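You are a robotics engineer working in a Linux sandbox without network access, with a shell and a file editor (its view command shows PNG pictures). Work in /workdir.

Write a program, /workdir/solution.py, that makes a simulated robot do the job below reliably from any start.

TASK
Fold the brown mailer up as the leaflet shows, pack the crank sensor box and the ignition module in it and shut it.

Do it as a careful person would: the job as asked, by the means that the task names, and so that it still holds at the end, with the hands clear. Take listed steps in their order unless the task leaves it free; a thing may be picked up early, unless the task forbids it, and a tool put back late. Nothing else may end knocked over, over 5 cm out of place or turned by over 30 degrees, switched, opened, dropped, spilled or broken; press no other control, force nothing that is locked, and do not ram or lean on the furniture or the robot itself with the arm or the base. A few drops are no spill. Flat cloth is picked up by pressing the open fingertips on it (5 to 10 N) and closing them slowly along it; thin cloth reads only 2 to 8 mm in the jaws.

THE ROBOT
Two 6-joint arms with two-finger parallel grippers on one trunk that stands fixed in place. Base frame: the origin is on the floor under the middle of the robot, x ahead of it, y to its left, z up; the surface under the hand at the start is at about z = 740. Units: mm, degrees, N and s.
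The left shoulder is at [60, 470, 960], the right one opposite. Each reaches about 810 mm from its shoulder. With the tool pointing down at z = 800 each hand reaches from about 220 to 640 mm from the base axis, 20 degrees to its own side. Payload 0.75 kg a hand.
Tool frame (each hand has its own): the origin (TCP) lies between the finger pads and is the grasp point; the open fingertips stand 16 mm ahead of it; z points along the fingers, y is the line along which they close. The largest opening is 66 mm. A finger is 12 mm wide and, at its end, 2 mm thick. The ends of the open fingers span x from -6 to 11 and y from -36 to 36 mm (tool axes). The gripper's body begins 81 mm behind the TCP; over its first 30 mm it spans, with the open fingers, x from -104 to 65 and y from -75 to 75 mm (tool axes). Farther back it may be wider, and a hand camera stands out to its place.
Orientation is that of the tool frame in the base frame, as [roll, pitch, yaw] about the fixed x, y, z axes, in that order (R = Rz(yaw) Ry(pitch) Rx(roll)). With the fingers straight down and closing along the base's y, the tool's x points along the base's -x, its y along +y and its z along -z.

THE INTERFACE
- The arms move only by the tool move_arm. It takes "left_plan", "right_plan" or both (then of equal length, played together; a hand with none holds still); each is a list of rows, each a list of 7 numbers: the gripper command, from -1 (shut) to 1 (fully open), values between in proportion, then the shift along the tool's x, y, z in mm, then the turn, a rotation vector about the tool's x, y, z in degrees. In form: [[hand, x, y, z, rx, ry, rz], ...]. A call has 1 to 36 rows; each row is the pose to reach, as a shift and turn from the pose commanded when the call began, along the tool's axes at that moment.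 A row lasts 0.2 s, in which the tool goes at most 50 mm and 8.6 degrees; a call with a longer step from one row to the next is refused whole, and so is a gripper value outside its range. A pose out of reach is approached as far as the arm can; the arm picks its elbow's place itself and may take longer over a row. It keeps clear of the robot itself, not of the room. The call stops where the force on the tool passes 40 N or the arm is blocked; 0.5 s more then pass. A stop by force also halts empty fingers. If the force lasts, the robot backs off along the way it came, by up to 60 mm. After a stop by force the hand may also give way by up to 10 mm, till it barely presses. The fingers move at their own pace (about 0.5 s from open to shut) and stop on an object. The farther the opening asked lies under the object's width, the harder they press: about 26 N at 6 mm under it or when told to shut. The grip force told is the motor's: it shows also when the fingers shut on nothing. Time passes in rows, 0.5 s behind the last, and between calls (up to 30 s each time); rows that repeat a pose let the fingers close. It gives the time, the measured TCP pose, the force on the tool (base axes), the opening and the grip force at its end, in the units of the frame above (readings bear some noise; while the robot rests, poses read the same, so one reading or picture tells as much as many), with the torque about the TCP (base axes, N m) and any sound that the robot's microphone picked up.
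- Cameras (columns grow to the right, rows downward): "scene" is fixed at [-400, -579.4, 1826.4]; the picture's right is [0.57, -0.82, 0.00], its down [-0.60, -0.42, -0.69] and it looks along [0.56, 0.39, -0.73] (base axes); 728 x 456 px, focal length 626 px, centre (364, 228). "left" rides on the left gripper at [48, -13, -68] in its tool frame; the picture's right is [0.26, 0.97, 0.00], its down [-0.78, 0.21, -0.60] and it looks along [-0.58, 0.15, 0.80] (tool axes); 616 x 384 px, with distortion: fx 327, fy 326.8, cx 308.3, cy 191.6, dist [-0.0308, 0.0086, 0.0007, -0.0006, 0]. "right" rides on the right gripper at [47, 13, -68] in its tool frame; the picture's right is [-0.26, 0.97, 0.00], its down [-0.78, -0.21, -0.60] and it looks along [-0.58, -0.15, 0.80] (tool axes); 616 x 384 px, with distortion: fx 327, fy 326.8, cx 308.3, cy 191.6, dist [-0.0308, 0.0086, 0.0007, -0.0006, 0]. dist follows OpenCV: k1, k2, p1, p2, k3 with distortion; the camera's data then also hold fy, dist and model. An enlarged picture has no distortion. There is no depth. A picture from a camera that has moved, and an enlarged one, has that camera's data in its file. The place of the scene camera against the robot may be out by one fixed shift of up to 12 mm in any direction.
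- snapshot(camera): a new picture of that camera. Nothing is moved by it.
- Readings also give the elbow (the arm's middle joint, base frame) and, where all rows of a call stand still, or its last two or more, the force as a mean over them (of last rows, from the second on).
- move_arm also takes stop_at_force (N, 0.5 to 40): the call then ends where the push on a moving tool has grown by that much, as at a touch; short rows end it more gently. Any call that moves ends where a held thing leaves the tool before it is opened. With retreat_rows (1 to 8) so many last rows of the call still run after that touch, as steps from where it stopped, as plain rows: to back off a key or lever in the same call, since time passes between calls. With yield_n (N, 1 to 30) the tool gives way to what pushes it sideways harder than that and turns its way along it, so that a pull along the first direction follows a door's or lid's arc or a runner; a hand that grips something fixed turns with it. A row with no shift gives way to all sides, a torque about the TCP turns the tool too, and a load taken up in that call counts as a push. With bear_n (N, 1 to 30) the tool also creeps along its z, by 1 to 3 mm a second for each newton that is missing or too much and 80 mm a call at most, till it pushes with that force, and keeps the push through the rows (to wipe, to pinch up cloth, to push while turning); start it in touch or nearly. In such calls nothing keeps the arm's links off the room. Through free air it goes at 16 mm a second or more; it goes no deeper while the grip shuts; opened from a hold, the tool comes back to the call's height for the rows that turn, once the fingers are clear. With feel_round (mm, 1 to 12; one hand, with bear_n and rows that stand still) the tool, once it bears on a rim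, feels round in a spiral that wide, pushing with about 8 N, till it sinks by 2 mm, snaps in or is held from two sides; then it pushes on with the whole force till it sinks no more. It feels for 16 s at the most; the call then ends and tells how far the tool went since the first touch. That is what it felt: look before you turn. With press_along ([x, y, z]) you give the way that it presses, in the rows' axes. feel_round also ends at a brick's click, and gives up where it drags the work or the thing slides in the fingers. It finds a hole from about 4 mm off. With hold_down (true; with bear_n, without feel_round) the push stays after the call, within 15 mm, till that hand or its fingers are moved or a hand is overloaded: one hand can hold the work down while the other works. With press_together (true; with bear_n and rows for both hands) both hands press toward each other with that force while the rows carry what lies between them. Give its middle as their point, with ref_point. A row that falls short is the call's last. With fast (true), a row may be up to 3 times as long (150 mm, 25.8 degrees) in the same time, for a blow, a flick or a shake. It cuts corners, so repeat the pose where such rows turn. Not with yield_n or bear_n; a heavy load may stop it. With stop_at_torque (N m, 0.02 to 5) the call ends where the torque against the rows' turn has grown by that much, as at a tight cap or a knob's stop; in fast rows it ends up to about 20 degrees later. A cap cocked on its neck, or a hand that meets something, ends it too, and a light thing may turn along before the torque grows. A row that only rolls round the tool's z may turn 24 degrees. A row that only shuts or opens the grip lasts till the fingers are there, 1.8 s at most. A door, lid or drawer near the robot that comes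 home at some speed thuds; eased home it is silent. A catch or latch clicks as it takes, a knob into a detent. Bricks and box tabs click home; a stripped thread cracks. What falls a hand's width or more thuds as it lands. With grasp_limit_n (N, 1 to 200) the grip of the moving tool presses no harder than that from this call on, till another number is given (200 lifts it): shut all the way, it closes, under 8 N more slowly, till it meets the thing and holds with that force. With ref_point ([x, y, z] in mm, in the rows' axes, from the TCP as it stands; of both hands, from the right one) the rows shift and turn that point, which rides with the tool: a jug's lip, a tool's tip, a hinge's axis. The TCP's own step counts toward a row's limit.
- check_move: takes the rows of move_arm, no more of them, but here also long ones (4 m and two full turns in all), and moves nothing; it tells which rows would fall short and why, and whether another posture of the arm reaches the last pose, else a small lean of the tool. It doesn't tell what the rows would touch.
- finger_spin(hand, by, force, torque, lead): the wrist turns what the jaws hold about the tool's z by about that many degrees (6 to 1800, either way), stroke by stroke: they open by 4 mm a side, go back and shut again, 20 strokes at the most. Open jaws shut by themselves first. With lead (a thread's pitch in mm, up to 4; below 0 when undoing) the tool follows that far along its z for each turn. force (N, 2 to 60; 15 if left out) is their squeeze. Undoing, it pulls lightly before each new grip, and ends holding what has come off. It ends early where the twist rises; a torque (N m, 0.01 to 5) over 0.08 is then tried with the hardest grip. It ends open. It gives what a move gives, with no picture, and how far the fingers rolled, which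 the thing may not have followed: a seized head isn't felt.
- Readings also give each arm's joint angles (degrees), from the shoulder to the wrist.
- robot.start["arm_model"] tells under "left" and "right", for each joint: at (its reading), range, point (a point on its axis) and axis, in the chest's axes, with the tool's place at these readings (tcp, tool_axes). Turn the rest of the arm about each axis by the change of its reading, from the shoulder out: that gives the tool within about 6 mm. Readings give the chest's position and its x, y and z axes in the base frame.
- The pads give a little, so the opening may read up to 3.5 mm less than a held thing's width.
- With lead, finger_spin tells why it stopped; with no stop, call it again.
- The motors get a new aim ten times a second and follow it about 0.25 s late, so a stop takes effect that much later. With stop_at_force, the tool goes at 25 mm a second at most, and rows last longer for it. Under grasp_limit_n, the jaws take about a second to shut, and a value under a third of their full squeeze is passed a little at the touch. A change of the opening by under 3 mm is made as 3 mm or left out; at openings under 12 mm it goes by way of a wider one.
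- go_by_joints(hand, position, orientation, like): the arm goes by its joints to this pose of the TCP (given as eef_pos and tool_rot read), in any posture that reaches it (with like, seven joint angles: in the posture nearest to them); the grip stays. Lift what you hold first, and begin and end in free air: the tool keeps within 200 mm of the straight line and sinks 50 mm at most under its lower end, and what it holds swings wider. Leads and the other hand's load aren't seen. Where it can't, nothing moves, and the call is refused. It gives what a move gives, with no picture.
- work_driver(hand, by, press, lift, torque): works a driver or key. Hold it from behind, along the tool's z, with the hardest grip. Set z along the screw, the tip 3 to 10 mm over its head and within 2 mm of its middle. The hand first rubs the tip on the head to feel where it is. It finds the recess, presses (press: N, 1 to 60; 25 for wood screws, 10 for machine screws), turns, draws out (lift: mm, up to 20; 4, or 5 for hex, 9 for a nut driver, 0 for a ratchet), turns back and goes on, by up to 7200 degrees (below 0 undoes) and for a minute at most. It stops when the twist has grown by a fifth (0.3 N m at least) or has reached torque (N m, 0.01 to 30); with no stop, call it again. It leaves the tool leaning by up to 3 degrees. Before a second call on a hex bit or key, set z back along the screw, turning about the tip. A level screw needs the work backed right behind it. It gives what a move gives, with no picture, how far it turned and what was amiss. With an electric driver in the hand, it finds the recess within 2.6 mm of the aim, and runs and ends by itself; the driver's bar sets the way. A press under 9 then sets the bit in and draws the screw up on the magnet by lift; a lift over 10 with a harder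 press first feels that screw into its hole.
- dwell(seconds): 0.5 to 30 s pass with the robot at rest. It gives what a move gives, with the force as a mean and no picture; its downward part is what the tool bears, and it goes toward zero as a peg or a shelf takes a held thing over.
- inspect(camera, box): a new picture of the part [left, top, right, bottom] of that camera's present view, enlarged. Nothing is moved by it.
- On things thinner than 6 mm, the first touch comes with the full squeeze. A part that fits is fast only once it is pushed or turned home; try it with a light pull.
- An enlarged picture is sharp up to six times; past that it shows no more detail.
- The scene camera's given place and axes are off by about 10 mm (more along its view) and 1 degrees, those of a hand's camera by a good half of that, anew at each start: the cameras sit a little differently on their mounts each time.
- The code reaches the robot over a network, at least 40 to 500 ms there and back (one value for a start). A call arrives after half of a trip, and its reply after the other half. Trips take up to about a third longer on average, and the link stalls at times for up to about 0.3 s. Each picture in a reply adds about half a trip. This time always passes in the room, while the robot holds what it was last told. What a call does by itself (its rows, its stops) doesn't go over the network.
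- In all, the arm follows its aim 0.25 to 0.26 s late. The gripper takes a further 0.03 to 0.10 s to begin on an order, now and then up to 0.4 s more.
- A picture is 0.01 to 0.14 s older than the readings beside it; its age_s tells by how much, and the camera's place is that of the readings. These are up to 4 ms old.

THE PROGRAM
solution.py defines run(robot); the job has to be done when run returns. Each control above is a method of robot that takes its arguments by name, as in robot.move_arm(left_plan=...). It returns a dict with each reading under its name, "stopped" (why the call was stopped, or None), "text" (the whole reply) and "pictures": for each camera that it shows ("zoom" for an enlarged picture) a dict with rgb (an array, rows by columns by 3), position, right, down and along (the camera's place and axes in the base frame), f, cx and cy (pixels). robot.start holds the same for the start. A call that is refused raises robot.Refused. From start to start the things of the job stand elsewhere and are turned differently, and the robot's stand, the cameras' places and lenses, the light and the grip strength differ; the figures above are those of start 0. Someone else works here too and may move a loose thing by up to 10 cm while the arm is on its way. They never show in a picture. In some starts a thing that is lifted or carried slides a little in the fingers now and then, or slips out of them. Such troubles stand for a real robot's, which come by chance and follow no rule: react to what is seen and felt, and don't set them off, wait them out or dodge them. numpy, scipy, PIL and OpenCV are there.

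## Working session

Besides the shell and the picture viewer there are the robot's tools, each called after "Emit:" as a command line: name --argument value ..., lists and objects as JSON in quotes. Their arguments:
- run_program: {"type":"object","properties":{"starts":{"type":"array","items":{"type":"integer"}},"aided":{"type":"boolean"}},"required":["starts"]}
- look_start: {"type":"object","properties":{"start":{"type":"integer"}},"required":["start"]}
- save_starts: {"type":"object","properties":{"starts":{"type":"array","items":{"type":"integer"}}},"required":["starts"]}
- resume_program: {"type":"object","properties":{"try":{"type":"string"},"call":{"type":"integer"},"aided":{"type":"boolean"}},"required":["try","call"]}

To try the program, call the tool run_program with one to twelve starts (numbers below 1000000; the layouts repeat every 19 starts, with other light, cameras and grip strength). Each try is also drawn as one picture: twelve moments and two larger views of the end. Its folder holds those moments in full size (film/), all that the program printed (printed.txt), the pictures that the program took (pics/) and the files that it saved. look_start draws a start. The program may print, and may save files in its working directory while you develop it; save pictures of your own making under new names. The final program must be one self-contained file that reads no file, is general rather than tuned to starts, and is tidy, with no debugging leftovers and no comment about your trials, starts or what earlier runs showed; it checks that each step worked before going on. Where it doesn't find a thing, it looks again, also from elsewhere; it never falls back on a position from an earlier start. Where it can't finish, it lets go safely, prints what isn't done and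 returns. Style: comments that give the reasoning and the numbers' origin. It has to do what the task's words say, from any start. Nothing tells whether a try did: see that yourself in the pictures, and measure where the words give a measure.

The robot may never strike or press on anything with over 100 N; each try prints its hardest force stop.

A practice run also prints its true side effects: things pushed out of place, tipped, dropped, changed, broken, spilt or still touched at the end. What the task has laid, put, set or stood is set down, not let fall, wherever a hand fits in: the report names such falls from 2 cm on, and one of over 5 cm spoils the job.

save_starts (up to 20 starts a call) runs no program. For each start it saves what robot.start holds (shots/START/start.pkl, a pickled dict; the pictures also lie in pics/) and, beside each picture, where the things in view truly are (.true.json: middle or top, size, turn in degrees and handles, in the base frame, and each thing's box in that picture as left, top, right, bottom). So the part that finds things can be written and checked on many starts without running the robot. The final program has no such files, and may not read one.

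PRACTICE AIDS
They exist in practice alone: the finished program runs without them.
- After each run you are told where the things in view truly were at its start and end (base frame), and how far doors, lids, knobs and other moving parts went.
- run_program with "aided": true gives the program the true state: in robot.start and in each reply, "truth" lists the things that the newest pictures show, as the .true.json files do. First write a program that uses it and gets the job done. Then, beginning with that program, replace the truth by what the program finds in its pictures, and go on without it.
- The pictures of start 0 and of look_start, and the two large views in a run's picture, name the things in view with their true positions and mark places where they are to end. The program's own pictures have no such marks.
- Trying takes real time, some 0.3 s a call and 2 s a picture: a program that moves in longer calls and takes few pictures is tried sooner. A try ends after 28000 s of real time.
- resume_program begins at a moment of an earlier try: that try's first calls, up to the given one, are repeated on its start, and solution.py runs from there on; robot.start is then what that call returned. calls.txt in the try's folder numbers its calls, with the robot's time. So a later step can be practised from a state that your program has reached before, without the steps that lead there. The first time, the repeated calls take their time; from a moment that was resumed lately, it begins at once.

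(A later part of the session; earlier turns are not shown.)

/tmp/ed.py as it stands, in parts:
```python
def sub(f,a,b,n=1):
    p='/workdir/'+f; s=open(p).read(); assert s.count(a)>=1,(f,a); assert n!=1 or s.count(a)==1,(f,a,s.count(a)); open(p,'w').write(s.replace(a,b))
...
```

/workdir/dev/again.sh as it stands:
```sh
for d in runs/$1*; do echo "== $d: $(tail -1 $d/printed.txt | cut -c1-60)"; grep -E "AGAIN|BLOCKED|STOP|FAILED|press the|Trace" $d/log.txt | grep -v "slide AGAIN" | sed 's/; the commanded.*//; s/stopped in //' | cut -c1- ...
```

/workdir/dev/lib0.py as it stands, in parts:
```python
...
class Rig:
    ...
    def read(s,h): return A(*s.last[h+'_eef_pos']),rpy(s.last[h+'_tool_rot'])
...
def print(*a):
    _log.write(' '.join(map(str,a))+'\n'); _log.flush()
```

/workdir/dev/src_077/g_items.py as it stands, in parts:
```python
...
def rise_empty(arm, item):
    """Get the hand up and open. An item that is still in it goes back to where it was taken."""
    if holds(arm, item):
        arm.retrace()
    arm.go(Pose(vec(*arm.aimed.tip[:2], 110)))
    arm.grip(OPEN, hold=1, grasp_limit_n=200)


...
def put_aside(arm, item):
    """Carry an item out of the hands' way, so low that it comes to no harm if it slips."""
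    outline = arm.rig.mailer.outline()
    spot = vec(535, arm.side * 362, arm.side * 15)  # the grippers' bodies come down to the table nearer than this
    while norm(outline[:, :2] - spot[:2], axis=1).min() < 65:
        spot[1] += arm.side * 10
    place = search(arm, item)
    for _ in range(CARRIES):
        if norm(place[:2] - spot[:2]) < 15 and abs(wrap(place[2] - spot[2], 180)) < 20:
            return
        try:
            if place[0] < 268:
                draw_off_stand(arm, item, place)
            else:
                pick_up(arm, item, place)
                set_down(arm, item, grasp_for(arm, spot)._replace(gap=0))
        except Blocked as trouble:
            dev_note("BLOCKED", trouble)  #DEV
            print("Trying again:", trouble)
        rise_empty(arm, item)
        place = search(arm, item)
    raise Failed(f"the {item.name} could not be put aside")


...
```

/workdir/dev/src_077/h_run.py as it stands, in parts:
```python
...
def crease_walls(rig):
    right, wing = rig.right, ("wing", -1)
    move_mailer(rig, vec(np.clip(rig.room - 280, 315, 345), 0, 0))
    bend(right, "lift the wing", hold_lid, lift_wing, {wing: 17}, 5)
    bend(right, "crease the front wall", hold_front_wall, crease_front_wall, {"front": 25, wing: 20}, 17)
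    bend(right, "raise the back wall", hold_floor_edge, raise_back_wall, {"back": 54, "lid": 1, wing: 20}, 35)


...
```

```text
truly, parts that move: brown mailer right inner wall turns from 90 (shut) to 0 (open) degrees: 0 at the start, 0 to 110.1 on the way, 90.6 at the end; brown mailer right wall top turns from 90 (shut) to 0 (open) degrees: 0 at the start, -0.3 to 98.8 on the way, 88.7 at the end; brown mailer right outer wall turns from 90 (shut) to 0 (open) degrees: -0 at the start, -0.1 to 90.4 on the way, 89.6 at the end; brown mailer right back ear turns from 90 (shut) to 0 (open) degrees: 0 at the start, -46.8 to 157.8 on the way, 89.5 at the end; brown mailer right front ear turns from 90 (shut) to 0 (open) degrees: -0 at the start, -26 to 157 on the way, 89.5 at the end; brown mailer right lid wing turns from 90 (shut) to 0 (open) degrees: 0 at the start, -19.2 to 152.5 on the way, 89.2 at the end; brown mailer back wall turns from 90 (shut) to 0 (open) degrees: 0 at the start, 0 to 152.8 on the way, 91 at the end; brown mailer front wall turns from 90 (shut) to 0 (open) degrees: -0 at the start, -0 to 147.7 on the way, 89.3 at the end
The mailer is folded, packed and shut.

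start 218: the program ran to its end; ended at 1188 s after 623 calls; force stops 0; side effects: none; picture: runs/077_start218/film.png
truly, at the start (base frame, mm): brown mailer middle [369.0, -103.0, 741.0], turned -95.0 degrees; crank sensor box middle [471.0, -358.0, 749.0], turned -122.0 degrees; brown mailer inside top [373.0, -103.0, 743.0], turned -95.0 degrees; ignition module middle [452.0, 157.0, 748.0], turned 115.0 degrees; brown mailer right back ear middle [443.0, -224.0, 741.0], turned to 0.0 degrees (shut 90.0, open 0.0); brown mailer right lid wing middle [529.0, -223.0, 741.0], turned to 0.0 degrees (shut 90.0, open 0.0); brown mailer right inner wall middle [352.0, -296.0, 741.0], turned to 0.0 degrees (shut 90.0, open 0.0); brown mailer right wall top middle [355.0, -262.0, 741.0], turned to 0.0 degrees (shut 90.0, open 0.0); brown mailer right outer wall middle [358.0, -228.0, 741.0], turned to -0.0 degrees (shut 90.0, open 0.0); brown mailer left wall top middle [384.0, 56.0, 741.0], turned to 0.0 degrees (shut 90.0, open 0.0); brown mailer left inner wall middle [387.0, 90.0, 741.0], turned to 0.0 degrees (shut 90.0, open 0.0); brown mailer left outer wall middle [381.0, 21.0, 741.0], turned to -0.0 degrees (shut 90.0, open 0.0); brown mailer left front ear middle [296.0, 18.0, 741.0], turned to -0.0 degrees (shut 90.0, open 0.0); brown mailer lid middle [538.0, -118.0, 741.0], turned to -0.0 degrees (shut 90.0, open 0.0); brown mailer back wall middle [455.0, -111.0, 741.0], turned to -0.0 degrees (shut 90.0, open 0.0); brown mailer left back ear middle [463.0, 3.0, 741.0], turned to 0.0 degrees (shut 90.0, open 0.0)
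truly, at the end (base frame, mm): brown mailer middle [421.0, -1.0, 741.0], turned -92.0 degrees; crank sensor box middle [422.0, -33.0, 752.0], turned 179.0 degrees; brown mailer inside top [425.0, -1.0, 743.0], turned -92.0 degrees; ignition module middle [427.0, 30.0, 751.0], turned 177.0 degrees; brown mailer right wall top middle [418.0, -91.0, 805.0], turned to 89.5 degrees (shut 90.0, open 0.0); brown mailer left wall top middle [424.0, 89.0, 805.0], turned to 89.3 degrees (shut 90.0, open 0.0); brown mailer right outer wall middle [418.0, -94.0, 773.0], turned to 89.6 degrees (shut 90.0, open 0.0); brown mailer left outer wall middle [424.0, 93.0, 773.0], turned to 89.6 degrees (shut 90.0, open 0.0); brown mailer right inner wall middle [418.0, -87.0, 774.0], turned to 89.8 degrees (shut 90.0, open 0.0); brown mailer left inner wall middle [424.0, 85.0, 774.0], turned to 90.1 degrees (shut 90.0, open 0.0); brown mailer right lid wing middle [419.0, -83.0, 779.0], turned to 90.9 degrees (shut 90.0, open 0.0); brown mailer left lid wing middle [425.0, 81.0, 779.0], turned to 89.9 degrees (shut 90.0, open 0.0); brown mailer lid middle [421.0, -1.0, 802.0], turned to 91.4 degrees (shut 90.0, open 0.0); brown mailer tuck flap middle [370.0, 1.0, 772.0], turned to 88.2 degrees (shut 90.0, open 0.0); brown mailer front wall middle [367.0, 1.0, 773.0], turned to 89.3 degrees (shut 90.0, open 0.0); brown mailer back wall middle [474.0, -3.0, 773.0], turned to 91.0 degrees (shut 90.0, open 0.0)
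truly, parts that move: brown mailer right back ear turns from 90 (shut) to 0 (open) degrees: 0 at the start, -35 to 154.5 on the way, 89.5 at the end; brown mailer right lid wing turns from 90 (shut) to 0 (open) degrees: 0 at the start, -18.6 to 154.6 on the way, 90.9 at the end; brown mailer right inner wall turns from 90 (shut) to 0 (open) degrees: 0 at the start, -0.1 to 112.1 on the way, 89.8 at the end; brown mailer right wall top turns from 90 (shut) to 0 (open) degrees: 0 at the start, -0.2 to 95.9 on the way, 89.5 at the end; brown mailer right outer wall turns from 90 (shut) to 0 (open) degrees: -0 at the start, -0.1 to 90.7 on the way, 89.6 at the end; brown mailer left wall top turns from 90 (shut) to 0 (open) degrees: 0 at the start, -0.2 to 98.9 on the way, 89.3 at the end; brown mailer left inner wall turns from 90 (shut) to 0 (open) degrees: 0 at the start, 0 to 110.6 on the way, 90.1 at the end; brown mailer left outer wall turns from 90 (shut) to 0 (open) degrees: -0 at the start, -0.7 to 90.5 on the way, 89.6 at the end
The mailer is folded, packed and shut.
```

```bash
cd /workdir; sh dev/again.sh 077; for d in runs/077_*; do echo -n "${d#runs/}: "; awk '/^lift the wing/{f=1} /^fold the right front/{if(f)exit} f' $d/log.txt 2>/dev/null | grep -o "AGAIN\|RLW=[-0-9()?]*\|[FB]W=[-0-9()?]*" | tr '\n' ' '; echo; done
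```

```text
== runs/077_start200: The mailer is folded, packed and shut.
   STOP 91 row 8 (right hand): the held thing left the tool
BLOCKED the crank sensor box is not in the hand
== runs/077_start201: The mailer is folded, packed and shut.
== runs/077_start202: The mailer is folded, packed and shut.
== runs/077_start203: The mailer is folded, packed and shut.
== runs/077_start204: The mailer is folded, packed and shut.
== runs/077_start205: The mailer is folded, packed and shut.
== runs/077_start206: The mailer is folded, packed and shut.
== runs/077_start207: The mailer is folded, packed and shut.
== runs/077_start208: The mailer is folded, packed and shut.
   STOP 473 row 5 (left hand): the held thing left the tool
BLOCKED the ignition module is not in the hand
== runs/077_start209: The mailer is folded, packed and shut.
curl the left side AGAIN (449, 862s)
== runs/077_start210: The mailer is folded, packed and shut.
== runs/077_start218: The mailer is folded, packed and shut.
077_start200: RLW=14(16) FW=27? RLW=14(18) BW=57 RLW=16(18) RLW=19 BW=54? BW=87 FW=87 RLW=0 
077_start201: RLW=10(13) FW=26 RLW=12(15) BW=56 RLW=14 RLW=17(15) BW=53? BW=90 FW=87 RLW=1 
077_start202: RLW=13(16) FW=27 RLW=15(17) BW=56 RLW=15(17) BW=53? BW=89 FW=88 RLW=-0 
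077_start203: RLW=8(12) FW=27(25) RLW=11(14) BW=56 RLW=11(14) RLW=15 BW=53? BW=89 FW=88 RLW=-0 
077_start204: RLW=12(14) FW=25 RLW=13(16) BW=59 RLW=16 BW=54? BW=88 FW=87 RLW=0 
077_start205: RLW=11(13) FW=26 RLW=13(14) BW=58 RLW=14 BW=53? BW=88 FW=87 RLW=-0 
077_start206: RLW=11(14) FW=26 RLW=14(15) BW=58 RLW=14(15) BW=52? BW=93 FW=88 BW=90 RLW=-2(1) 
077_start207: RLW=12(14) FW=26 RLW=11(16) BW=57 RLW=14(16) RLW=17 BW=53? BW=91 FW=87 RLW=0 
077_start208: RLW=13(16) FW=26 RLW=13(17) BW=58 RLW=15(17) RLW=18 BW=52? BW=91 FW=86 RLW=-0 
077_start209: RLW=11(14) FW=26 RLW=13(15) BW=58 RLW=13(15) RLW=16 BW=54? RLW=13(15) BW=89 FW=87 RLW=2 
077_start210: RLW=10(14) FW=27 RLW=13(16) RLW=16? BW=57 RLW=14(16) RLW=17 BW=53? BW=90(92) FW=87 RLW=-0 
077_start218: RLW=9(12) FW=27 RLW=10(14) BW=57 RLW=14 BW=53? BW=88 FW=87 RLW=1 
```

```bash
cd /workdir && cat > /tmp/e.py <<'EOF'
exec(open('dev/ed.py').read())
sub('src/g_items.py','''            print("Trying again:", trouble)
        rise_empty(arm, item)
        if abs(''','''            print("Trying again:", trouble)
        finally:
            rise_empty(arm, item)
        if abs(''')
sub('src/h_run.py','''{wing: 17}, 5)''','''{wing: 17}, 4)  # 4 mm at its edge admit a fingertip''')
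EOF
python3 /tmp/e.py; python3 dev/dry2.py 12 fast=1 2>&1 | head -2; python3 build.py final; awk 'length>120{print FILENAME": "FNR": "length}' solution.py; cp -r src dev/src_078; cp solution.py dev/sol_078_final.py; md5sum solution.py
```

```text
The mailer is folded, packed and shut.
12 calls 563 t 1021
fb8cb9f9d3f3a976d46ba38a7c1086c1  solution.py
```

Emit:
run_program --starts '[300,301,302,303,304,305,306,307,308,309]'

```text
start 300: the program ran to its end; ended at 1068 s after 620 calls; force stops 0; side effects: none; picture: runs/078_start300/film.png
truly, at the start (base frame, mm): brown mailer middle [306.0, -51.0, 741.0], turned -96.0 degrees; crank sensor box middle [461.0, -374.0, 749.0], turned -118.0 degrees; brown mailer inside top [310.0, -51.0, 743.0], turned -96.0 degrees; ignition module middle [339.0, 277.0, 748.0], turned -137.0 degrees; brown mailer right lid wing middle [463.0, -174.0, 741.0], turned to 0.0 degrees (shut 90.0, open 0.0); brown mailer right back ear middle [377.0, -173.0, 741.0], turned to 0.0 degrees (shut 90.0, open 0.0); brown mailer right inner wall middle [284.0, -244.0, 741.0], turned to 0.0 degrees (shut 90.0, open 0.0); brown mailer right wall top middle [288.0, -210.0, 741.0], turned to 0.0 degrees (shut 90.0, open 0.0); brown mailer left outer wall middle [319.0, 73.0, 741.0], turned to -0.0 degrees (shut 90.0, open 0.0); brown mailer left front ear middle [235.0, 71.0, 741.0], turned to -0.0 degrees (shut 90.0, open 0.0); brown mailer right outer wall middle [292.0, -175.0, 741.0], turned to -0.0 degrees (shut 90.0, open 0.0); brown mailer left wall top middle [323.0, 108.0, 741.0], turned to 0.0 degrees (shut 90.0, open 0.0); brown mailer left inner wall middle [327.0, 142.0, 741.0], turned to 0.0 degrees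 (shut 90.0, open 0.0); brown mailer front wall middle [221.0, -42.0, 741.0], turned to 0.0 degrees (shut 90.0, open 0.0); brown mailer lid middle [474.0, -70.0, 741.0], turned to -0.0 degrees (shut 90.0, open 0.0); brown mailer left back ear middle [402.0, 53.0, 741.0], turned to 0.0 degrees (shut 90.0, open 0.0)
truly, at the end (base frame, mm): brown mailer middle [408.0, 1.0, 741.0], turned -94.0 degrees; crank sensor box middle [408.0, -32.0, 752.0], turned 177.0 degrees; brown mailer inside top [412.0, 1.0, 743.0], turned -94.0 degrees; ignition module middle [418.0, 34.0, 751.0], turned 176.0 degrees; brown mailer right wall top middle [401.0, -88.0, 805.0], turned to 89.1 degrees (shut 90.0, open 0.0); brown mailer left wall top middle [414.0, 91.0, 805.0], turned to 89.3 degrees (shut 90.0, open 0.0); brown mailer right outer wall middle [401.0, -92.0, 773.0], turned to 89.6 degrees (shut 90.0, open 0.0); brown mailer left outer wall middle [415.0, 95.0, 773.0], turned to 89.6 degrees (shut 90.0, open 0.0); brown mailer right inner wall middle [402.0, -85.0, 774.0], turned to 90.2 degrees (shut 90.0, open 0.0); brown mailer right lid wing middle [403.0, -80.0, 779.0], turned to 91.8 degrees (shut 90.0, open 0.0); brown mailer left inner wall middle [414.0, 88.0, 774.0], turned to 90.0 degrees (shut 90.0, open 0.0); brown mailer left lid wing middle [415.0, 83.0, 779.0], turned to 90.7 degrees (shut 90.0, open 0.0); brown mailer lid middle [408.0, 1.0, 802.0], turned to 91.5 degrees (shut 90.0, open 0.0); brown mailer tuck flap middle [357.0, 5.0, 772.0], turned to 88.1 degrees (shut 90.0, open 0.0); brown mailer front wall middle [354.0, 5.0, 773.0], turned to 89.3 degrees (shut 90.0, open 0.0); brown mailer back wall middle [461.0, -2.0, 773.0], turned to 91.0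 degrees (shut 90.0, open 0.0)
truly, parts that move: brown mailer right lid wing turns from 90 (shut) to 0 (open) degrees: 0 at the start, -19 to 156.3 on the way, 91.8 at the end; brown mailer right back ear turns from 90 (shut) to 0 (open) degrees: 0 at the start, -29.5 to 156.9 on the way, 89.5 at the end; brown mailer right inner wall turns from 90 (shut) to 0 (open) degrees: 0 at the start, 0 to 104.9 on the way, 90.2 at the end; brown mailer right wall top turns from 90 (shut) to 0 (open) degrees: 0 at the start, -0.4 to 96.1 on the way, 89.1 at the end; brown mailer left outer wall turns from 90 (shut) to 0 (open) degrees: -0 at the start, -0.5 to 90.4 on the way, 89.6 at the end; brown mailer left front ear turns from 90 (shut) to 0 (open) degrees: -0 at the start, -23.3 to 155.9 on the way, 89.5 at the end; brown mailer right outer wall turns from 90 (shut) to 0 (open) degrees: -0 at the start, -0.1 to 90.5 on the way, 89.6 at the end; brown mailer left wall top turns from 90 (shut) to 0 (open) degrees: 0 at the start, -0.2 to 98.2 on the way, 89.3 at the end
The mailer is folded, packed and shut.

start 301: the program ran to its end; ended at 1133 s after 656 calls; force stops 0; side effects: none; picture: runs/078_start301/film.png
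truly, at the start (base frame, mm): brown mailer middle [323.0, -103.0, 741.0], turned -64.0 degrees; crank sensor box middle [415.0, -456.0, 749.0], turned 39.0 degrees; brown mailer inside top [327.0, -101.0, 743.0], turned -64.0 degrees; ignition module middle [367.0, 175.0, 748.0], turned -56.0 degrees; brown mailer right inner wall middle [407.0, -278.0, 741.0], turned to 0.0 degrees (shut 90.0, open 0.0); brown mailer right wall top middle [392.0, -247.0, 741.0], turned to 0.0 degrees (shut 90.0, open 0.0); brown mailer left wall top middle [254.0, 42.0, 741.0], turned to 0.0 degrees (shut 90.0, open 0.0); brown mailer left outer wall middle [269.0, 10.0, 741.0], turned to -0.0 degrees (shut 90.0, open 0.0); brown mailer left inner wall middle [240.0, 73.0, 741.0], turned to 0.0 degrees (shut 90.0, open 0.0); brown mailer left back ear middle [350.0, 36.0, 741.0], turned to 0.0 degrees (shut 90.0, open 0.0); brown mailer right outer wall middle [377.0, -215.0, 741.0], turned to -0.0 degrees (shut 90.0, open 0.0); brown mailer left front ear middle [198.0, -36.0, 741.0], turned to -0.0 degrees (shut 90.0, open 0.0); brown mailer right front ear middle [296.0, -242.0, 741.0], turned to -0.0 degrees (shut 90.0, open 0.0); brown mailer right back ear middle [448.0, -169.0, 741.0], turned to 0.0 degrees (shut 90.0, open 0.0); brown mailer left lid wing middle [431.0, 65.0, 741.0], turned to 0.0 degrees (shut 90.0, open 0.0); brown mailer back wall middle [401.0, -66.0, 741.0], turned to -0.0 degrees (shut 90.0, open 0.0)
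truly, at the end (base frame, mm): brown mailer middle [413.0, 4.0, 741.0], turned -91.0 degrees; crank sensor box middle [415.0, -26.0, 752.0], turned 1.0 degrees; brown mailer inside top [417.0, 4.0, 743.0], turned -91.0 degrees; ignition module middle [412.0, 33.0, 751.0], turned -1.0 degrees; brown mailer left wall top middle [414.0, 94.0, 805.0], turned to 88.7 degrees (shut 90.0, open 0.0); brown mailer right wall top middle [411.0, -86.0, 804.0], turned to 92.9 degrees (shut 90.0, open 0.0); brown mailer right outer wall middle [411.0, -90.0, 773.0], turned to 89.6 degrees (shut 90.0, open 0.0); brown mailer left outer wall middle [414.0, 97.0, 773.0], turned to 89.6 degrees (shut 90.0, open 0.0); brown mailer left inner wall middle [414.0, 90.0, 774.0], turned to 90.7 degrees (shut 90.0, open 0.0); brown mailer left lid wing middle [415.0, 86.0, 779.0], turned to 89.1 degrees (shut 90.0, open 0.0); brown mailer right inner wall middle [411.0, -83.0, 773.0], turned to 86.4 degrees (shut 90.0, open 0.0); brown mailer right lid wing middle [413.0, -78.0, 779.0], turned to 91.1 degrees (shut 90.0, open 0.0); brown mailer right back ear middle [441.0, -87.0, 771.0], turned to 89.5 degrees (shut 90.0, open 0.0); brown mailer lid middle [413.0, 4.0, 802.0], turned to 91.5 degrees (shut 90.0, open 0.0); brown mailer tuck flap middle [361.0, 5.0, 772.0], turned to 88.1 degrees (shut 90.0, open 0.0); brown mailer front wall middle [358.0, 5.0, 773.0], turned to 89.3 degrees (shut 90.0, open 0.0)
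truly, parts that move: brown mailer right inner wall turns from 90 (shut) to 0 (open) degrees: 0 at the start, 0 to 112.2 on the way, 86.4 at the end; brown mailer right wall top turns from 90 (shut) to 0 (open) degrees: 0 at the start, -0.1 to 94.9 on the way, 92.9 at the end; brown mailer left wall top turns from 90 (shut) to 0 (open) degrees: 0 at the start, -0.2 to 98.8 on the way, 88.7 at the end; brown mailer left outer wall turns from 90 (shut) to 0 (open) degrees: -0 at the start, -1.5 to 90.4 on the way, 89.6 at the end; brown mailer left inner wall turns from 90 (shut) to 0 (open) degrees: 0 at the start, 0 to 110.7 on the way, 90.7 at the end; brown mailer left back ear turns from 90 (shut) to 0 (open) degrees: 0 at the start, -34.9 to 158 on the way, 89.5 at the end; brown mailer right outer wall turns from 90 (shut) to 0 (open) degrees: -0 at the start, -0.1 to 90.5 on the way, 89.6 at the end; brown mailer left front ear turns from 90 (shut) to 0 (open) degrees: -0 at the start, -22.1 to 161.4 on the way, 89.5 at the end
The mailer is folded, packed and shut.

start 302: the program ran to its end; ended at 1026 s after 612 calls; force stops 0; side effects: none; picture: runs/078_start302/film.png
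truly, at the start (base frame, mm): brown mailer middle [358.0, 65.0, 741.0], turned -62.0 degrees; crank sensor box middle [338.0, -290.0, 749.0], turned 120.0 degrees; brown mailer inside top [361.0, 67.0, 743.0], turned -62.0 degrees; ignition module middle [547.0, 296.0, 748.0], turned 16.0 degrees; brown mailer right front ear middle [337.0, -75.0, 741.0], turned to -0.0 degrees (shut 90.0, open 0.0); brown mailer right outer wall middle [416.0, -46.0, 741.0], turned to -0.0 degrees (shut 90.0, open 0.0); brown mailer right wall top middle [433.0, -76.0, 741.0], turned to 0.0 degrees (shut 90.0, open 0.0); brown mailer right inner wall middle [449.0, -107.0, 741.0], turned to 0.0 degrees (shut 90.0, open 0.0); brown mailer front wall middle [282.0, 25.0, 741.0], turned to 0.0 degrees (shut 90.0, open 0.0); brown mailer left lid wing middle [458.0, 237.0, 741.0], turned to 0.0 degrees (shut 90.0, open 0.0); brown mailer left back ear middle [378.0, 205.0, 741.0], turned to 0.0 degrees (shut 90.0, open 0.0); brown mailer right back ear middle [485.0, 4.0, 741.0], turned to 0.0 degrees (shut 90.0, open 0.0); brown mailer lid middle [507.0, 145.0, 741.0], turned to -0.0 degrees (shut 90.0, open 0.0); brown mailer left outer wall middle [299.0, 175.0, 741.0], turned to -0.0 degrees (shut 90.0, open 0.0); brown mailer left wall top middle [282.0, 206.0, 741.0], turned to 0.0 degrees (shut 90.0, open 0.0); brown mailer back wall middle [433.0, 105.0, 741.0], turned to -0.0 degrees (shut 90.0, open 0.0)
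truly, at the end (base frame, mm): brown mailer middle [416.0, 5.0, 741.0], turned -93.0 degrees; crank sensor box middle [419.0, -27.0, 752.0], turned -3.0 degrees; brown mailer inside top [420.0, 4.0, 743.0], turned -93.0 degrees; ignition module middle [418.0, 37.0, 751.0], turned -3.0 degrees; brown mailer right wall top middle [410.0, -85.0, 805.0], turned to 89.1 degrees (shut 90.0, open 0.0); brown mailer left wall top middle [421.0, 95.0, 804.0], turned to 90.6 degrees (shut 90.0, open 0.0); brown mailer right outer wall middle [410.0, -89.0, 773.0], turned to 89.6 degrees (shut 90.0, open 0.0); brown mailer left outer wall middle [421.0, 98.0, 773.0], turned to 89.6 degrees (shut 90.0, open 0.0); brown mailer right inner wall middle [410.0, -82.0, 774.0], turned to 90.2 degrees (shut 90.0, open 0.0); brown mailer right lid wing middle [412.0, -77.0, 779.0], turned to 91.5 degrees (shut 90.0, open 0.0); brown mailer left inner wall middle [421.0, 91.0, 773.0], turned to 88.7 degrees (shut 90.0, open 0.0); brown mailer left lid wing middle [422.0, 87.0, 779.0], turned to 89.6 degrees (shut 90.0, open 0.0); brown mailer lid middle [416.0, 5.0, 802.0], turned to 91.5 degrees (shut 90.0, open 0.0); brown mailer tuck flap middle [364.0, 8.0, 772.0], turned to 88.1 degrees (shut 90.0, open 0.0); brown mailer front wall middle [361.0, 8.0, 773.0], turned to 89.3 degrees (shut 90.0, open 0.0); brown mailer back wall middle [469.0, 1.0, 773.0], turned to 91.0 degrees (shut 90.0, open 0.0)
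truly, parts that move: brown mailer right front ear turns from 90 (shut) to 0 (open) degrees: -0 at the start, -25.4 to 158.8 on the way, 89.5 at the end; brown mailer right outer wall turns from 90 (shut) to 0 (open) degrees: -0 at the start, -0.1 to 90.5 on the way, 89.6 at the end; brown mailer right wall top turns from 90 (shut) to 0 (open) degrees: 0 at the start, -0.2 to 98.5 on the way, 89.1 at the end; brown mailer right inner wall turns from 90 (shut) to 0 (open) degrees: 0 at the start, 0 to 100.6 on the way, 90.2 at the end; brown mailer front wall turns from 90 (shut) to 0 (open) degrees: 0 at the start, 0 to 147.6 on the way, 89.3 at the end; brown mailer left lid wing turns from 90 (shut) to 0 (open) degrees: 0 at the start, 0 to 153.9 on the way, 89.6 at the end; brown mailer left back ear turns from 90 (shut) to 0 (open) degrees: 0 at the start, -34.5 to 156 on the way, 89.5 at the end; brown mailer right back ear turns from 90 (shut) to 0 (open) degrees: 0 at the start, -34.5 to 154.3 on the way, 89.5 at the end
The mailer is folded, packed and shut.

start 303: the program ran to its end; ended at 1165 s after 631 calls; force stops 0; side effects: none; picture: runs/078_start303/film.png
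truly, at the start (base frame, mm): brown mailer middle [321.0, 61.0, 741.0], turned -107.0 degrees; crank sensor box middle [370.0, -220.0, 749.0], turned 45.0 degrees; brown mailer inside top [324.0, 60.0, 743.0], turned -107.0 degrees; ignition module middle [284.0, 323.0, 748.0], turned 41.0 degrees; brown mailer right outer wall middle [285.0, -59.0, 741.0], turned to -0.0 degrees (shut 90.0, open 0.0); brown mailer right wall top middle [275.0, -92.0, 741.0], turned to 0.0 degrees (shut 90.0, open 0.0); brown mailer right front ear middle [207.0, -24.0, 741.0], turned to -0.0 degrees (shut 90.0, open 0.0); brown mailer right inner wall middle [265.0, -125.0, 741.0], turned to 0.0 degrees (shut 90.0, open 0.0); brown mailer right back ear middle [369.0, -72.0, 741.0], turned to 0.0 degrees (shut 90.0, open 0.0); brown mailer front wall middle [239.0, 85.0, 741.0], turned to 0.0 degrees (shut 90.0, open 0.0); brown mailer back wall middle [403.0, 36.0, 741.0], turned to -0.0 degrees (shut 90.0, open 0.0); brown mailer right lid wing middle [453.0, -89.0, 741.0], turned to 0.0 degrees (shut 90.0, open 0.0); brown mailer lid middle [483.0, 12.0, 741.0], turned to -0.0 degrees (shut 90.0, open 0.0); brown mailer left outer wall middle [356.0, 180.0, 741.0], turned to -0.0 degrees (shut 90.0, open 0.0); brown mailer left front ear middle [273.0, 194.0, 741.0], turned to -0.0 degrees (shut 90.0, open 0.0); brown mailer left back ear middle [434.0, 146.0, 741.0], turned to 0.0 degrees (shut 90.0, open 0.0)
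truly, at the end (base frame, mm): brown mailer middle [419.0, 0.0, 741.0], turned -92.0 degrees; crank sensor box middle [421.0, -34.0, 752.0], turned 0.0 degrees; brown mailer inside top [423.0, 0.0, 743.0], turned -92.0 degrees; ignition module middle [423.0, 30.0, 751.0], turned -1.0 degrees; brown mailer right wall top middle [417.0, -90.0, 805.0], turned to 89.1 degrees (shut 90.0, open 0.0); brown mailer left wall top middle [422.0, 90.0, 804.0], turned to 90.6 degrees (shut 90.0, open 0.0); brown mailer right outer wall middle [417.0, -94.0, 773.0], turned to 89.6 degrees (shut 90.0, open 0.0); brown mailer left outer wall middle [422.0, 93.0, 773.0], turned to 89.6 degrees (shut 90.0, open 0.0); brown mailer right inner wall middle [417.0, -87.0, 774.0], turned to 90.3 degrees (shut 90.0, open 0.0); brown mailer right lid wing middle [418.0, -82.0, 779.0], turned to 91.1 degrees (shut 90.0, open 0.0); brown mailer left inner wall middle [422.0, 86.0, 773.0], turned to 88.7 degrees (shut 90.0, open 0.0); brown mailer right back ear middle [446.0, -91.0, 771.0], turned to 89.5 degrees (shut 90.0, open 0.0); brown mailer left lid wing middle [423.0, 82.0, 779.0], turned to 90.1 degrees (shut 90.0, open 0.0); brown mailer lid middle [420.0, 0.0, 802.0], turned to 91.5 degrees (shut 90.0, open 0.0); brown mailer tuck flap middle [368.0, 1.0, 772.0], turned to 88.1 degrees (shut 90.0, open 0.0); brown mailer front wall middle [365.0, 1.0, 773.0], turned to 89.3 degrees (shut 90.0, open 0.0)
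truly, parts that move: brown mailer right outer wall turns from 90 (shut) to 0 (open) degrees: -0 at the start, -0.1 to 90.4 on the way, 89.6 at the end; brown mailer right wall top turns from 90 (shut) to 0 (open) degrees: 0 at the start, -0.1 to 98 on the way, 89.1 at the end; brown mailer right front ear turns from 90 (shut) to 0 (open) degrees: -0 at the start, -25.2 to 155.2 on the way, 89.5 at the end; brown mailer right inner wall turns from 90 (shut) to 0 (open) degrees: 0 at the start, 0 to 111.9 on the way, 90.3 at the end; brown mailer right back ear turns from 90 (shut) to 0 (open) degrees: 0 at the start, -31.3 to 156.2 on the way, 89.5 at the end; brown mailer front wall turns from 90 (shut) to 0 (open) degrees: 0 at the start, 0 to 147.6 on the way, 89.3 at the end; brown mailer back wall turns from 90 (shut) to 0 (open) degrees: -0 at the start, -0 to 149.3 on the way, 91 at the end; brown mailer right lid wing turns from 90 (shut) to 0 (open) degrees: 0 at the start, -19.2 to 155.4 on the way, 91.1 at the end
The mailer is folded, packed and shut.

start 304: the program ran to its end; ended at 1260 s after 614 calls; force stops 0; side effects: none; picture: runs/078_start304/film.png
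truly, at the start (base frame, mm): brown mailer middle [309.0, -155.0, 741.0], turned -57.0 degrees; crank sensor box middle [351.0, -497.0, 749.0], turned -80.0 degrees; brown mailer inside top [312.0, -153.0, 743.0], turned -57.0 degrees; ignition module middle [356.0, 252.0, 748.0], turned 79.0 degrees; brown mailer left back ear middle [317.0, -14.0, 741.0], turned to 0.0 degrees (shut 90.0, open 0.0); brown mailer left outer wall middle [241.0, -51.0, 741.0], turned to -0.0 degrees (shut 90.0, open 0.0); brown mailer left wall top middle [222.0, -21.0, 741.0], turned to 0.0 degrees (shut 90.0, open 0.0); brown mailer left inner wall middle [203.0, 7.0, 741.0], turned to 0.0 degrees (shut 90.0, open 0.0); brown mailer left lid wing middle [394.0, 25.0, 741.0], turned to 0.0 degrees (shut 90.0, open 0.0); brown mailer right inner wall middle [415.0, -318.0, 741.0], turned to 0.0 degrees (shut 90.0, open 0.0); brown mailer right wall top middle [396.0, -290.0, 741.0], turned to 0.0 degrees (shut 90.0, open 0.0); brown mailer back wall middle [381.0, -109.0, 741.0], turned to -0.0 degrees (shut 90.0, open 0.0); brown mailer right front ear middle [300.0, -297.0, 741.0], turned to -0.0 degrees (shut 90.0, open 0.0); brown mailer right outer wall middle [377.0, -260.0, 741.0], turned to -0.0 degrees (shut 90.0, open 0.0); brown mailer left front ear middle [176.0, -106.0, 741.0], turned to -0.0 degrees (shut 90.0, open 0.0); brown mailer lid middle [451.0, -63.0, 741.0], turned to -0.0 degrees (shut 90.0, open 0.0)
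truly, at the end (base frame, mm): brown mailer middle [401.0, 1.0, 741.0], turned -93.0 degrees; crank sensor box middle [405.0, -31.0, 752.0], turned -1.0 degrees; brown mailer inside top [405.0, 1.0, 743.0], turned -93.0 degrees; ignition module middle [409.0, 31.0, 751.0], turned 177.0 degrees; brown mailer left wall top middle [406.0, 91.0, 804.0], turned to 92.8 degrees (shut 90.0, open 0.0); brown mailer right wall top middle [397.0, -89.0, 805.0], turned to 88.6 degrees (shut 90.0, open 0.0); brown mailer left outer wall middle [406.0, 95.0, 773.0], turned to 89.6 degrees (shut 90.0, open 0.0); brown mailer right outer wall middle [397.0, -92.0, 773.0], turned to 89.6 degrees (shut 90.0, open 0.0); brown mailer left inner wall middle [405.0, 88.0, 773.0], turned to 86.5 degrees (shut 90.0, open 0.0); brown mailer left lid wing middle [407.0, 83.0, 779.0], turned to 90.1 degrees (shut 90.0, open 0.0); brown mailer right inner wall middle [397.0, -85.0, 774.0], turned to 90.8 degrees (shut 90.0, open 0.0); brown mailer right lid wing middle [399.0, -80.0, 779.0], turned to 90.8 degrees (shut 90.0, open 0.0); brown mailer lid middle [402.0, 1.0, 802.0], turned to 91.5 degrees (shut 90.0, open 0.0); brown mailer tuck flap middle [350.0, 4.0, 772.0], turned to 88.1 degrees (shut 90.0, open 0.0); brown mailer front wall middle [347.0, 4.0, 773.0], turned to 89.4 degrees (shut 90.0, open 0.0); brown mailer back wall middle [455.0, -1.0, 773.0], turned to 91.0 degrees (shut 90.0, open 0.0)
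truly, parts that move: brown mailer left back ear turns from 90 (shut) to 0 (open) degrees: 0 at the start, -32 to 157.3 on the way, 89.5 at the end; brown mailer left outer wall turns from 90 (shut) to 0 (open) degrees: -0 at the start, -0.7 to 90.4 on the way, 89.6 at the end; brown mailer left wall top turns from 90 (shut) to 0 (open) degrees: 0 at the start, -0.2 to 99.1 on the way, 92.8 at the end; brown mailer left inner wall turns from 90 (shut) to 0 (open) degrees: 0 at the start, 0 to 107.8 on the way, 86.5 at the end; brown mailer left lid wing turns from 90 (shut) to 0 (open) degrees: 0 at the start, 0 to 153.7 on the way, 90.1 at the end; brown mailer right inner wall turns from 90 (shut) to 0 (open) degrees: 0 at the start, -0.1 to 110.9 on the way, 90.8 at the end; brown mailer right wall top turns from 90 (shut) to 0 (open) degrees: 0 at the start, -0.1 to 93.1 on the way, 88.6 at the end; brown mailer back wall turns from 90 (shut) to 0 (open) degrees: -0 at the start, -0 to 149.5 on the way, 91 at the end
The mailer is folded, packed and shut.

start 305: the program ran to its end; ended at 1027 s after 606 calls; force stops 0; side effects: none; picture: runs/078_start305/film.png
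truly, at the start (base frame, mm): brown mailer middle [354.0, -11.0, 741.0], turned -97.0 degrees; crank sensor box middle [348.0, -336.0, 749.0], turned 139.0 degrees; brown mailer inside top [358.0, -11.0, 743.0], turned -97.0 degrees; ignition module middle [453.0, 235.0, 750.0], turned -117.0 degrees; brown mailer right wall top middle [336.0, -170.0, 741.0], turned to 0.0 degrees (shut 90.0, open 0.0); brown mailer right inner wall middle [332.0, -204.0, 741.0], turned to 0.0 degrees (shut 90.0, open 0.0); brown mailer right outer wall middle [340.0, -135.0, 741.0], turned to -0.0 degrees (shut 90.0, open 0.0); brown mailer right back ear middle [425.0, -133.0, 741.0], turned to 0.0 degrees (shut 90.0, open 0.0); brown mailer right front ear middle [257.0, -114.0, 742.0], turned to -0.0 degrees (shut 90.0, open 0.0); brown mailer right lid wing middle [511.0, -134.0, 741.0], turned to 0.0 degrees (shut 90.0, open 0.0); brown mailer back wall middle [439.0, -20.0, 741.0], turned to 0.0 degrees (shut 90.0, open 0.0); brown mailer front wall middle [269.0, -1.0, 742.0], turned to -0.0 degrees (shut 90.0, open 0.0); brown mailer lid middle [522.0, -30.0, 741.0], turned to -0.0 degrees (shut 90.0, open 0.0); brown mailer left front ear middle [283.0, 112.0, 742.0], turned to -0.0 degrees (shut 90.0, open 0.0); brown mailer left wall top middle [372.0, 148.0, 741.0], turned to -0.0 degrees (shut 90.0, open 0.0); brown mailer left outer wall middle [368.0, 113.0, 741.0], turned to -0.0 degrees (shut 90.0, open 0.0)
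truly, at the end (base frame, mm): brown mailer middle [417.0, 0.0, 741.0], turned -90.0 degrees; crank sensor box middle [420.0, -31.0, 752.0], turned -178.0 degrees; brown mailer inside top [421.0, 0.0, 743.0], turned -90.0 degrees; ignition module middle [421.0, 31.0, 751.0], turned 0.0 degrees; brown mailer right wall top middle [417.0, -90.0, 805.0], turned to 88.4 degrees (shut 90.0, open 0.0); brown mailer left wall top middle [417.0, 90.0, 805.0], turned to 89.1 degrees (shut 90.0, open 0.0); brown mailer right outer wall middle [417.0, -94.0, 773.0], turned to 89.6 degrees (shut 90.0, open 0.0); brown mailer left outer wall middle [417.0, 93.0, 773.0], turned to 89.6 degrees (shut 90.0, open 0.0); brown mailer right inner wall middle [417.0, -87.0, 774.0], turned to 90.9 degrees (shut 90.0, open 0.0); brown mailer right lid wing middle [418.0, -82.0, 779.0], turned to 91.5 degrees (shut 90.0, open 0.0); brown mailer left inner wall middle [417.0, 86.0, 774.0], turned to 90.3 degrees (shut 90.0, open 0.0); brown mailer left lid wing middle [418.0, 82.0, 779.0], turned to 89.5 degrees (shut 90.0, open 0.0); brown mailer lid middle [417.0, 0.0, 802.0], turned to 91.5 degrees (shut 90.0, open 0.0); brown mailer tuck flap middle [365.0, 0.0, 772.0], turned to 88.1 degrees (shut 90.0, open 0.0); brown mailer front wall middle [362.0, 0.0, 773.0], turned to 89.3 degrees (shut 90.0, open 0.0); brown mailer back wall middle [470.0, 0.0, 773.0], turned to 91.0 degrees (shut 90.0, open 0.0)
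truly, parts that move: brown mailer right wall top turns from 90 (shut) to 0 (open) degrees: 0 at the start, -0.3 to 98 on the way, 88.4 at the end; brown mailer right inner wall turns from 90 (shut) to 0 (open) degrees: 0 at the start, 0 to 110.5 on the way, 90.9 at the end; brown mailer right outer wall turns from 90 (shut) to 0 (open) degrees: -0 at the start, -0.1 to 90.5 on the way, 89.6 at the end; brown mailer right back ear turns from 90 (shut) to 0 (open) degrees: 0 at the start, -38.1 to 153.1 on the way, 89.5 at the end; brown mailer right front ear turns from 90 (shut) to 0 (open) degrees: -0 at the start, -27.5 to 159.4 on the way, 89.5 at the end; brown mailer right lid wing turns from 90 (shut) to 0 (open) degrees: 0 at the start, -18.8 to 156.2 on the way, 91.5 at the end; brown mailer back wall turns from 90 (shut) to 0 (open) degrees: 0 at the start, 0 to 150.5 on the way, 91 at the end; brown mailer front wall turns from 90 (shut) to 0 (open) degrees: -0 at the start, -0 to 148.3 on the way, 89.3 at the end
The mailer is folded, packed and shut.

start 306: the program ran to its end; ended at 1119 s after 597 calls; force stops 0; side effects: none; picture: runs/078_start306/film.png
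truly, at the start (base frame, mm): brown mailer middle [271.0, -79.0, 741.0], turned -88.0 degrees; crank sensor box middle [283.0, -494.0, 749.0], turned -94.0 degrees; brown mailer inside top [275.0, -79.0, 743.0], turned -88.0 degrees; ignition module middle [341.0, 280.0, 748.0], turned 78.0 degrees; brown mailer left back ear middle [352.0, 37.0, 741.0], turned to 0.0 degrees (shut 90.0, open 0.0); brown mailer left wall top middle [266.0, 81.0, 741.0], turned to 0.0 degrees (shut 90.0, open 0.0); brown mailer left outer wall middle [267.0, 46.0, 741.0], turned to -0.0 degrees (shut 90.0, open 0.0); brown mailer left inner wall middle [265.0, 115.0, 741.0], turned to 0.0 degrees (shut 90.0, open 0.0); brown mailer left lid wing middle [437.0, 31.0, 741.0], turned to 0.0 degrees (shut 90.0, open 0.0); brown mailer back wall middle [356.0, -76.0, 741.0], turned to -0.0 degrees (shut 90.0, open 0.0); brown mailer right inner wall middle [276.0, -273.0, 741.0], turned to 0.0 degrees (shut 90.0, open 0.0); brown mailer left front ear middle [183.0, 32.0, 741.0], turned to -0.0 degrees (shut 90.0, open 0.0); brown mailer lid middle [440.0, -74.0, 741.0], turned to -0.0 degrees (shut 90.0, open 0.0); brown mailer right wall top middle [275.0, -239.0, 741.0], turned to 0.0 degrees (shut 90.0, open 0.0); brown mailer right outer wall middle [274.0, -204.0, 741.0], turned to -0.0 degrees (shut 90.0, open 0.0); brown mailer right back ear middle [358.0, -190.0, 741.0], turned to 0.0 degrees (shut 90.0, open 0.0)
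truly, at the end (base frame, mm): brown mailer middle [407.0, -2.0, 741.0], turned -92.0 degrees; crank sensor box middle [410.0, -34.0, 752.0], turned 179.0 degrees; brown mailer inside top [411.0, -2.0, 743.0], turned -92.0 degrees; ignition module middle [412.0, 28.0, 751.0], turned 177.0 degrees; brown mailer right wall top middle [403.0, -92.0, 805.0], turned to 89.2 degrees (shut 90.0, open 0.0); brown mailer left wall top middle [410.0, 88.0, 805.0], turned to 89.5 degrees (shut 90.0, open 0.0); brown mailer right outer wall middle [403.0, -96.0, 773.0], turned to 89.6 degrees (shut 90.0, open 0.0); brown mailer left outer wall middle [411.0, 91.0, 773.0], turned to 89.6 degrees (shut 90.0, open 0.0); brown mailer right inner wall middle [403.0, -89.0, 774.0], turned to 90.1 degrees (shut 90.0, open 0.0); brown mailer right lid wing middle [405.0, -84.0, 779.0], turned to 90.5 degrees (shut 90.0, open 0.0); brown mailer left inner wall middle [410.0, 84.0, 774.0], turned to 89.9 degrees (shut 90.0, open 0.0); brown mailer left lid wing middle [411.0, 80.0, 779.0], turned to 89.9 degrees (shut 90.0, open 0.0); brown mailer lid middle [407.0, -2.0, 802.0], turned to 91.5 degrees (shut 90.0, open 0.0); brown mailer tuck flap middle [355.0, 0.0, 772.0], turned to 88.1 degrees (shut 90.0, open 0.0); brown mailer front wall middle [352.0, 0.0, 773.0], turned to 89.3 degrees (shut 90.0, open 0.0); brown mailer back wall middle [460.0, -4.0, 773.0], turned to 91.0 degrees (shut 90.0, open 0.0)
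truly, parts that move: brown mailer left back ear turns from 90 (shut) to 0 (open) degrees: 0 at the start, -39.4 to 155.9 on the way, 89.5 at the end; brown mailer left wall top turns from 90 (shut) to 0 (open) degrees: 0 at the start, -0.1 to 99 on the way, 89.5 at the end; brown mailer left outer wall turns from 90 (shut) to 0 (open) degrees: -0 at the start, -0.6 to 90.4 on the way, 89.6 at the end; brown mailer left inner wall turns from 90 (shut) to 0 (open) degrees: 0 at the start, 0 to 110.2 on the way, 89.9 at the end; brown mailer left lid wing turns from 90 (shut) to 0 (open) degrees: 0 at the start, 0 to 157 on the way, 89.9 at the end; brown mailer back wall turns from 90 (shut) to 0 (open) degrees: -0 at the start, -0 to 150.8 on the way, 91 at the end; brown mailer right inner wall turns from 90 (shut) to 0 (open) degrees: 0 at the start, 0 to 110.4 on the way, 90.1 at the end; brown mailer left front ear turns from 90 (shut) to 0 (open) degrees: -0 at the start, -20.9 to 159.5 on the way, 89.5 at the end
The mailer is folded, packed and shut.

start 307: the program ran to its end; ended at 1032 s after 602 calls; force stops 0; side effects: none; picture: runs/078_start307/film.png
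truly, at the start (base frame, mm): brown mailer middle [356.0, 113.0, 741.0], turned -88.0 degrees; crank sensor box middle [495.0, -188.0, 749.0], turned -142.0 degrees; brown mailer inside top [360.0, 113.0, 743.0], turned -88.0 degrees; ignition module middle [381.0, 425.0, 748.0], turned -135.0 degrees; brown mailer left inner wall middle [348.0, 307.0, 741.0], turned to 0.0 degrees (shut 90.0, open 0.0); brown mailer left wall top middle [350.0, 273.0, 741.0], turned to 0.0 degrees (shut 90.0, open 0.0); brown mailer left back ear middle [435.0, 230.0, 741.0], turned to 0.0 degrees (shut 90.0, open 0.0); brown mailer left outer wall middle [351.0, 238.0, 741.0], turned to -0.0 degrees (shut 90.0, open 0.0); brown mailer right front ear middle [276.0, -4.0, 741.0], turned to -0.0 degrees (shut 90.0, open 0.0); brown mailer left lid wing middle [521.0, 224.0, 741.0], turned to 0.0 degrees (shut 90.0, open 0.0); brown mailer right outer wall middle [360.0, -12.0, 741.0], turned to -0.0 degrees (shut 90.0, open 0.0); brown mailer right wall top middle [362.0, -47.0, 741.0], turned to 0.0 degrees (shut 90.0, open 0.0); brown mailer right inner wall middle [363.0, -81.0, 741.0], turned to 0.0 degrees (shut 90.0, open 0.0); brown mailer front wall middle [270.0, 110.0, 741.0], turned to 0.0 degrees (shut 90.0, open 0.0); brown mailer left front ear middle [267.0, 223.0, 741.0], turned to -0.0 degrees (shut 90.0, open 0.0); brown mailer right back ear middle [444.0, 2.0, 741.0], turned to 0.0 degrees (shut 90.0, open 0.0)
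truly, at the end (base frame, mm): brown mailer middle [413.0, 1.0, 741.0], turned -93.0 degrees; crank sensor box middle [413.0, -29.0, 752.0], turned 178.0 degrees; brown mailer inside top [417.0, 1.0, 743.0], turned -93.0 degrees; ignition module middle [421.0, 32.0, 751.0], turned 177.0 degrees; brown mailer left wall top middle [417.0, 91.0, 805.0], turned to 89.9 degrees (shut 90.0, open 0.0); brown mailer right wall top middle [408.0, -89.0, 805.0], turned to 89.0 degrees (shut 90.0, open 0.0); brown mailer left outer wall middle [418.0, 95.0, 773.0], turned to 89.6 degrees (shut 90.0, open 0.0); brown mailer right outer wall middle [408.0, -92.0, 773.0], turned to 89.6 degrees (shut 90.0, open 0.0); brown mailer left inner wall middle [417.0, 88.0, 774.0], turned to 89.5 degrees (shut 90.0, open 0.0); brown mailer right inner wall middle [408.0, -85.0, 774.0], turned to 90.3 degrees (shut 90.0, open 0.0); brown mailer right lid wing middle [410.0, -80.0, 779.0], turned to 91.1 degrees (shut 90.0, open 0.0); brown mailer left lid wing middle [418.0, 82.0, 779.0], turned to 92.4 degrees (shut 90.0, open 0.0); brown mailer right back ear middle [438.0, -90.0, 771.0], turned to 89.5 degrees (shut 90.0, open 0.0); brown mailer lid middle [413.0, 1.0, 802.0], turned to 91.5 degrees (shut 90.0, open 0.0); brown mailer tuck flap middle [362.0, 4.0, 772.0], turned to 88.1 degrees (shut 90.0, open 0.0); brown mailer front wall middle [359.0, 4.0, 773.0], turned to 89.4 degrees (shut 90.0, open 0.0)
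truly, parts that move: brown mailer left inner wall turns from 90 (shut) to 0 (open) degrees: 0 at the start, 0 to 110.3 on the way, 89.5 at the end; brown mailer left wall top turns from 90 (shut) to 0 (open) degrees: 0 at the start, -0.2 to 98.3 on the way, 89.9 at the end; brown mailer left back ear turns from 90 (shut) to 0 (open) degrees: 0 at the start, -38.8 to 157 on the way, 89.5 at the end; brown mailer left outer wall turns from 90 (shut) to 0 (open) degrees: -0 at the start, -0.8 to 90.4 on the way, 89.6 at the end; brown mailer right front ear turns from 90 (shut) to 0 (open) degrees: -0 at the start, -27.4 to 158.1 on the way, 89.5 at the end; brown mailer left lid wing turns from 90 (shut) to 0 (open) degrees: 0 at the start, -9.8 to 157.6 on the way, 92.4 at the end; brown mailer right outer wall turns from 90 (shut) to 0 (open) degrees: -0 at the start, -0.1 to 90.5 on the way, 89.6 at the end; brown mailer right wall top turns from 90 (shut) to 0 (open) degrees: 0 at the start, -0.2 to 98.1 on the way, 89 at the end
The mailer is folded, packed and shut.

start 308: the program ran to its end; ended at 1076 s after 631 calls; force stops 0; side effects: none; picture: runs/078_start308/film.png
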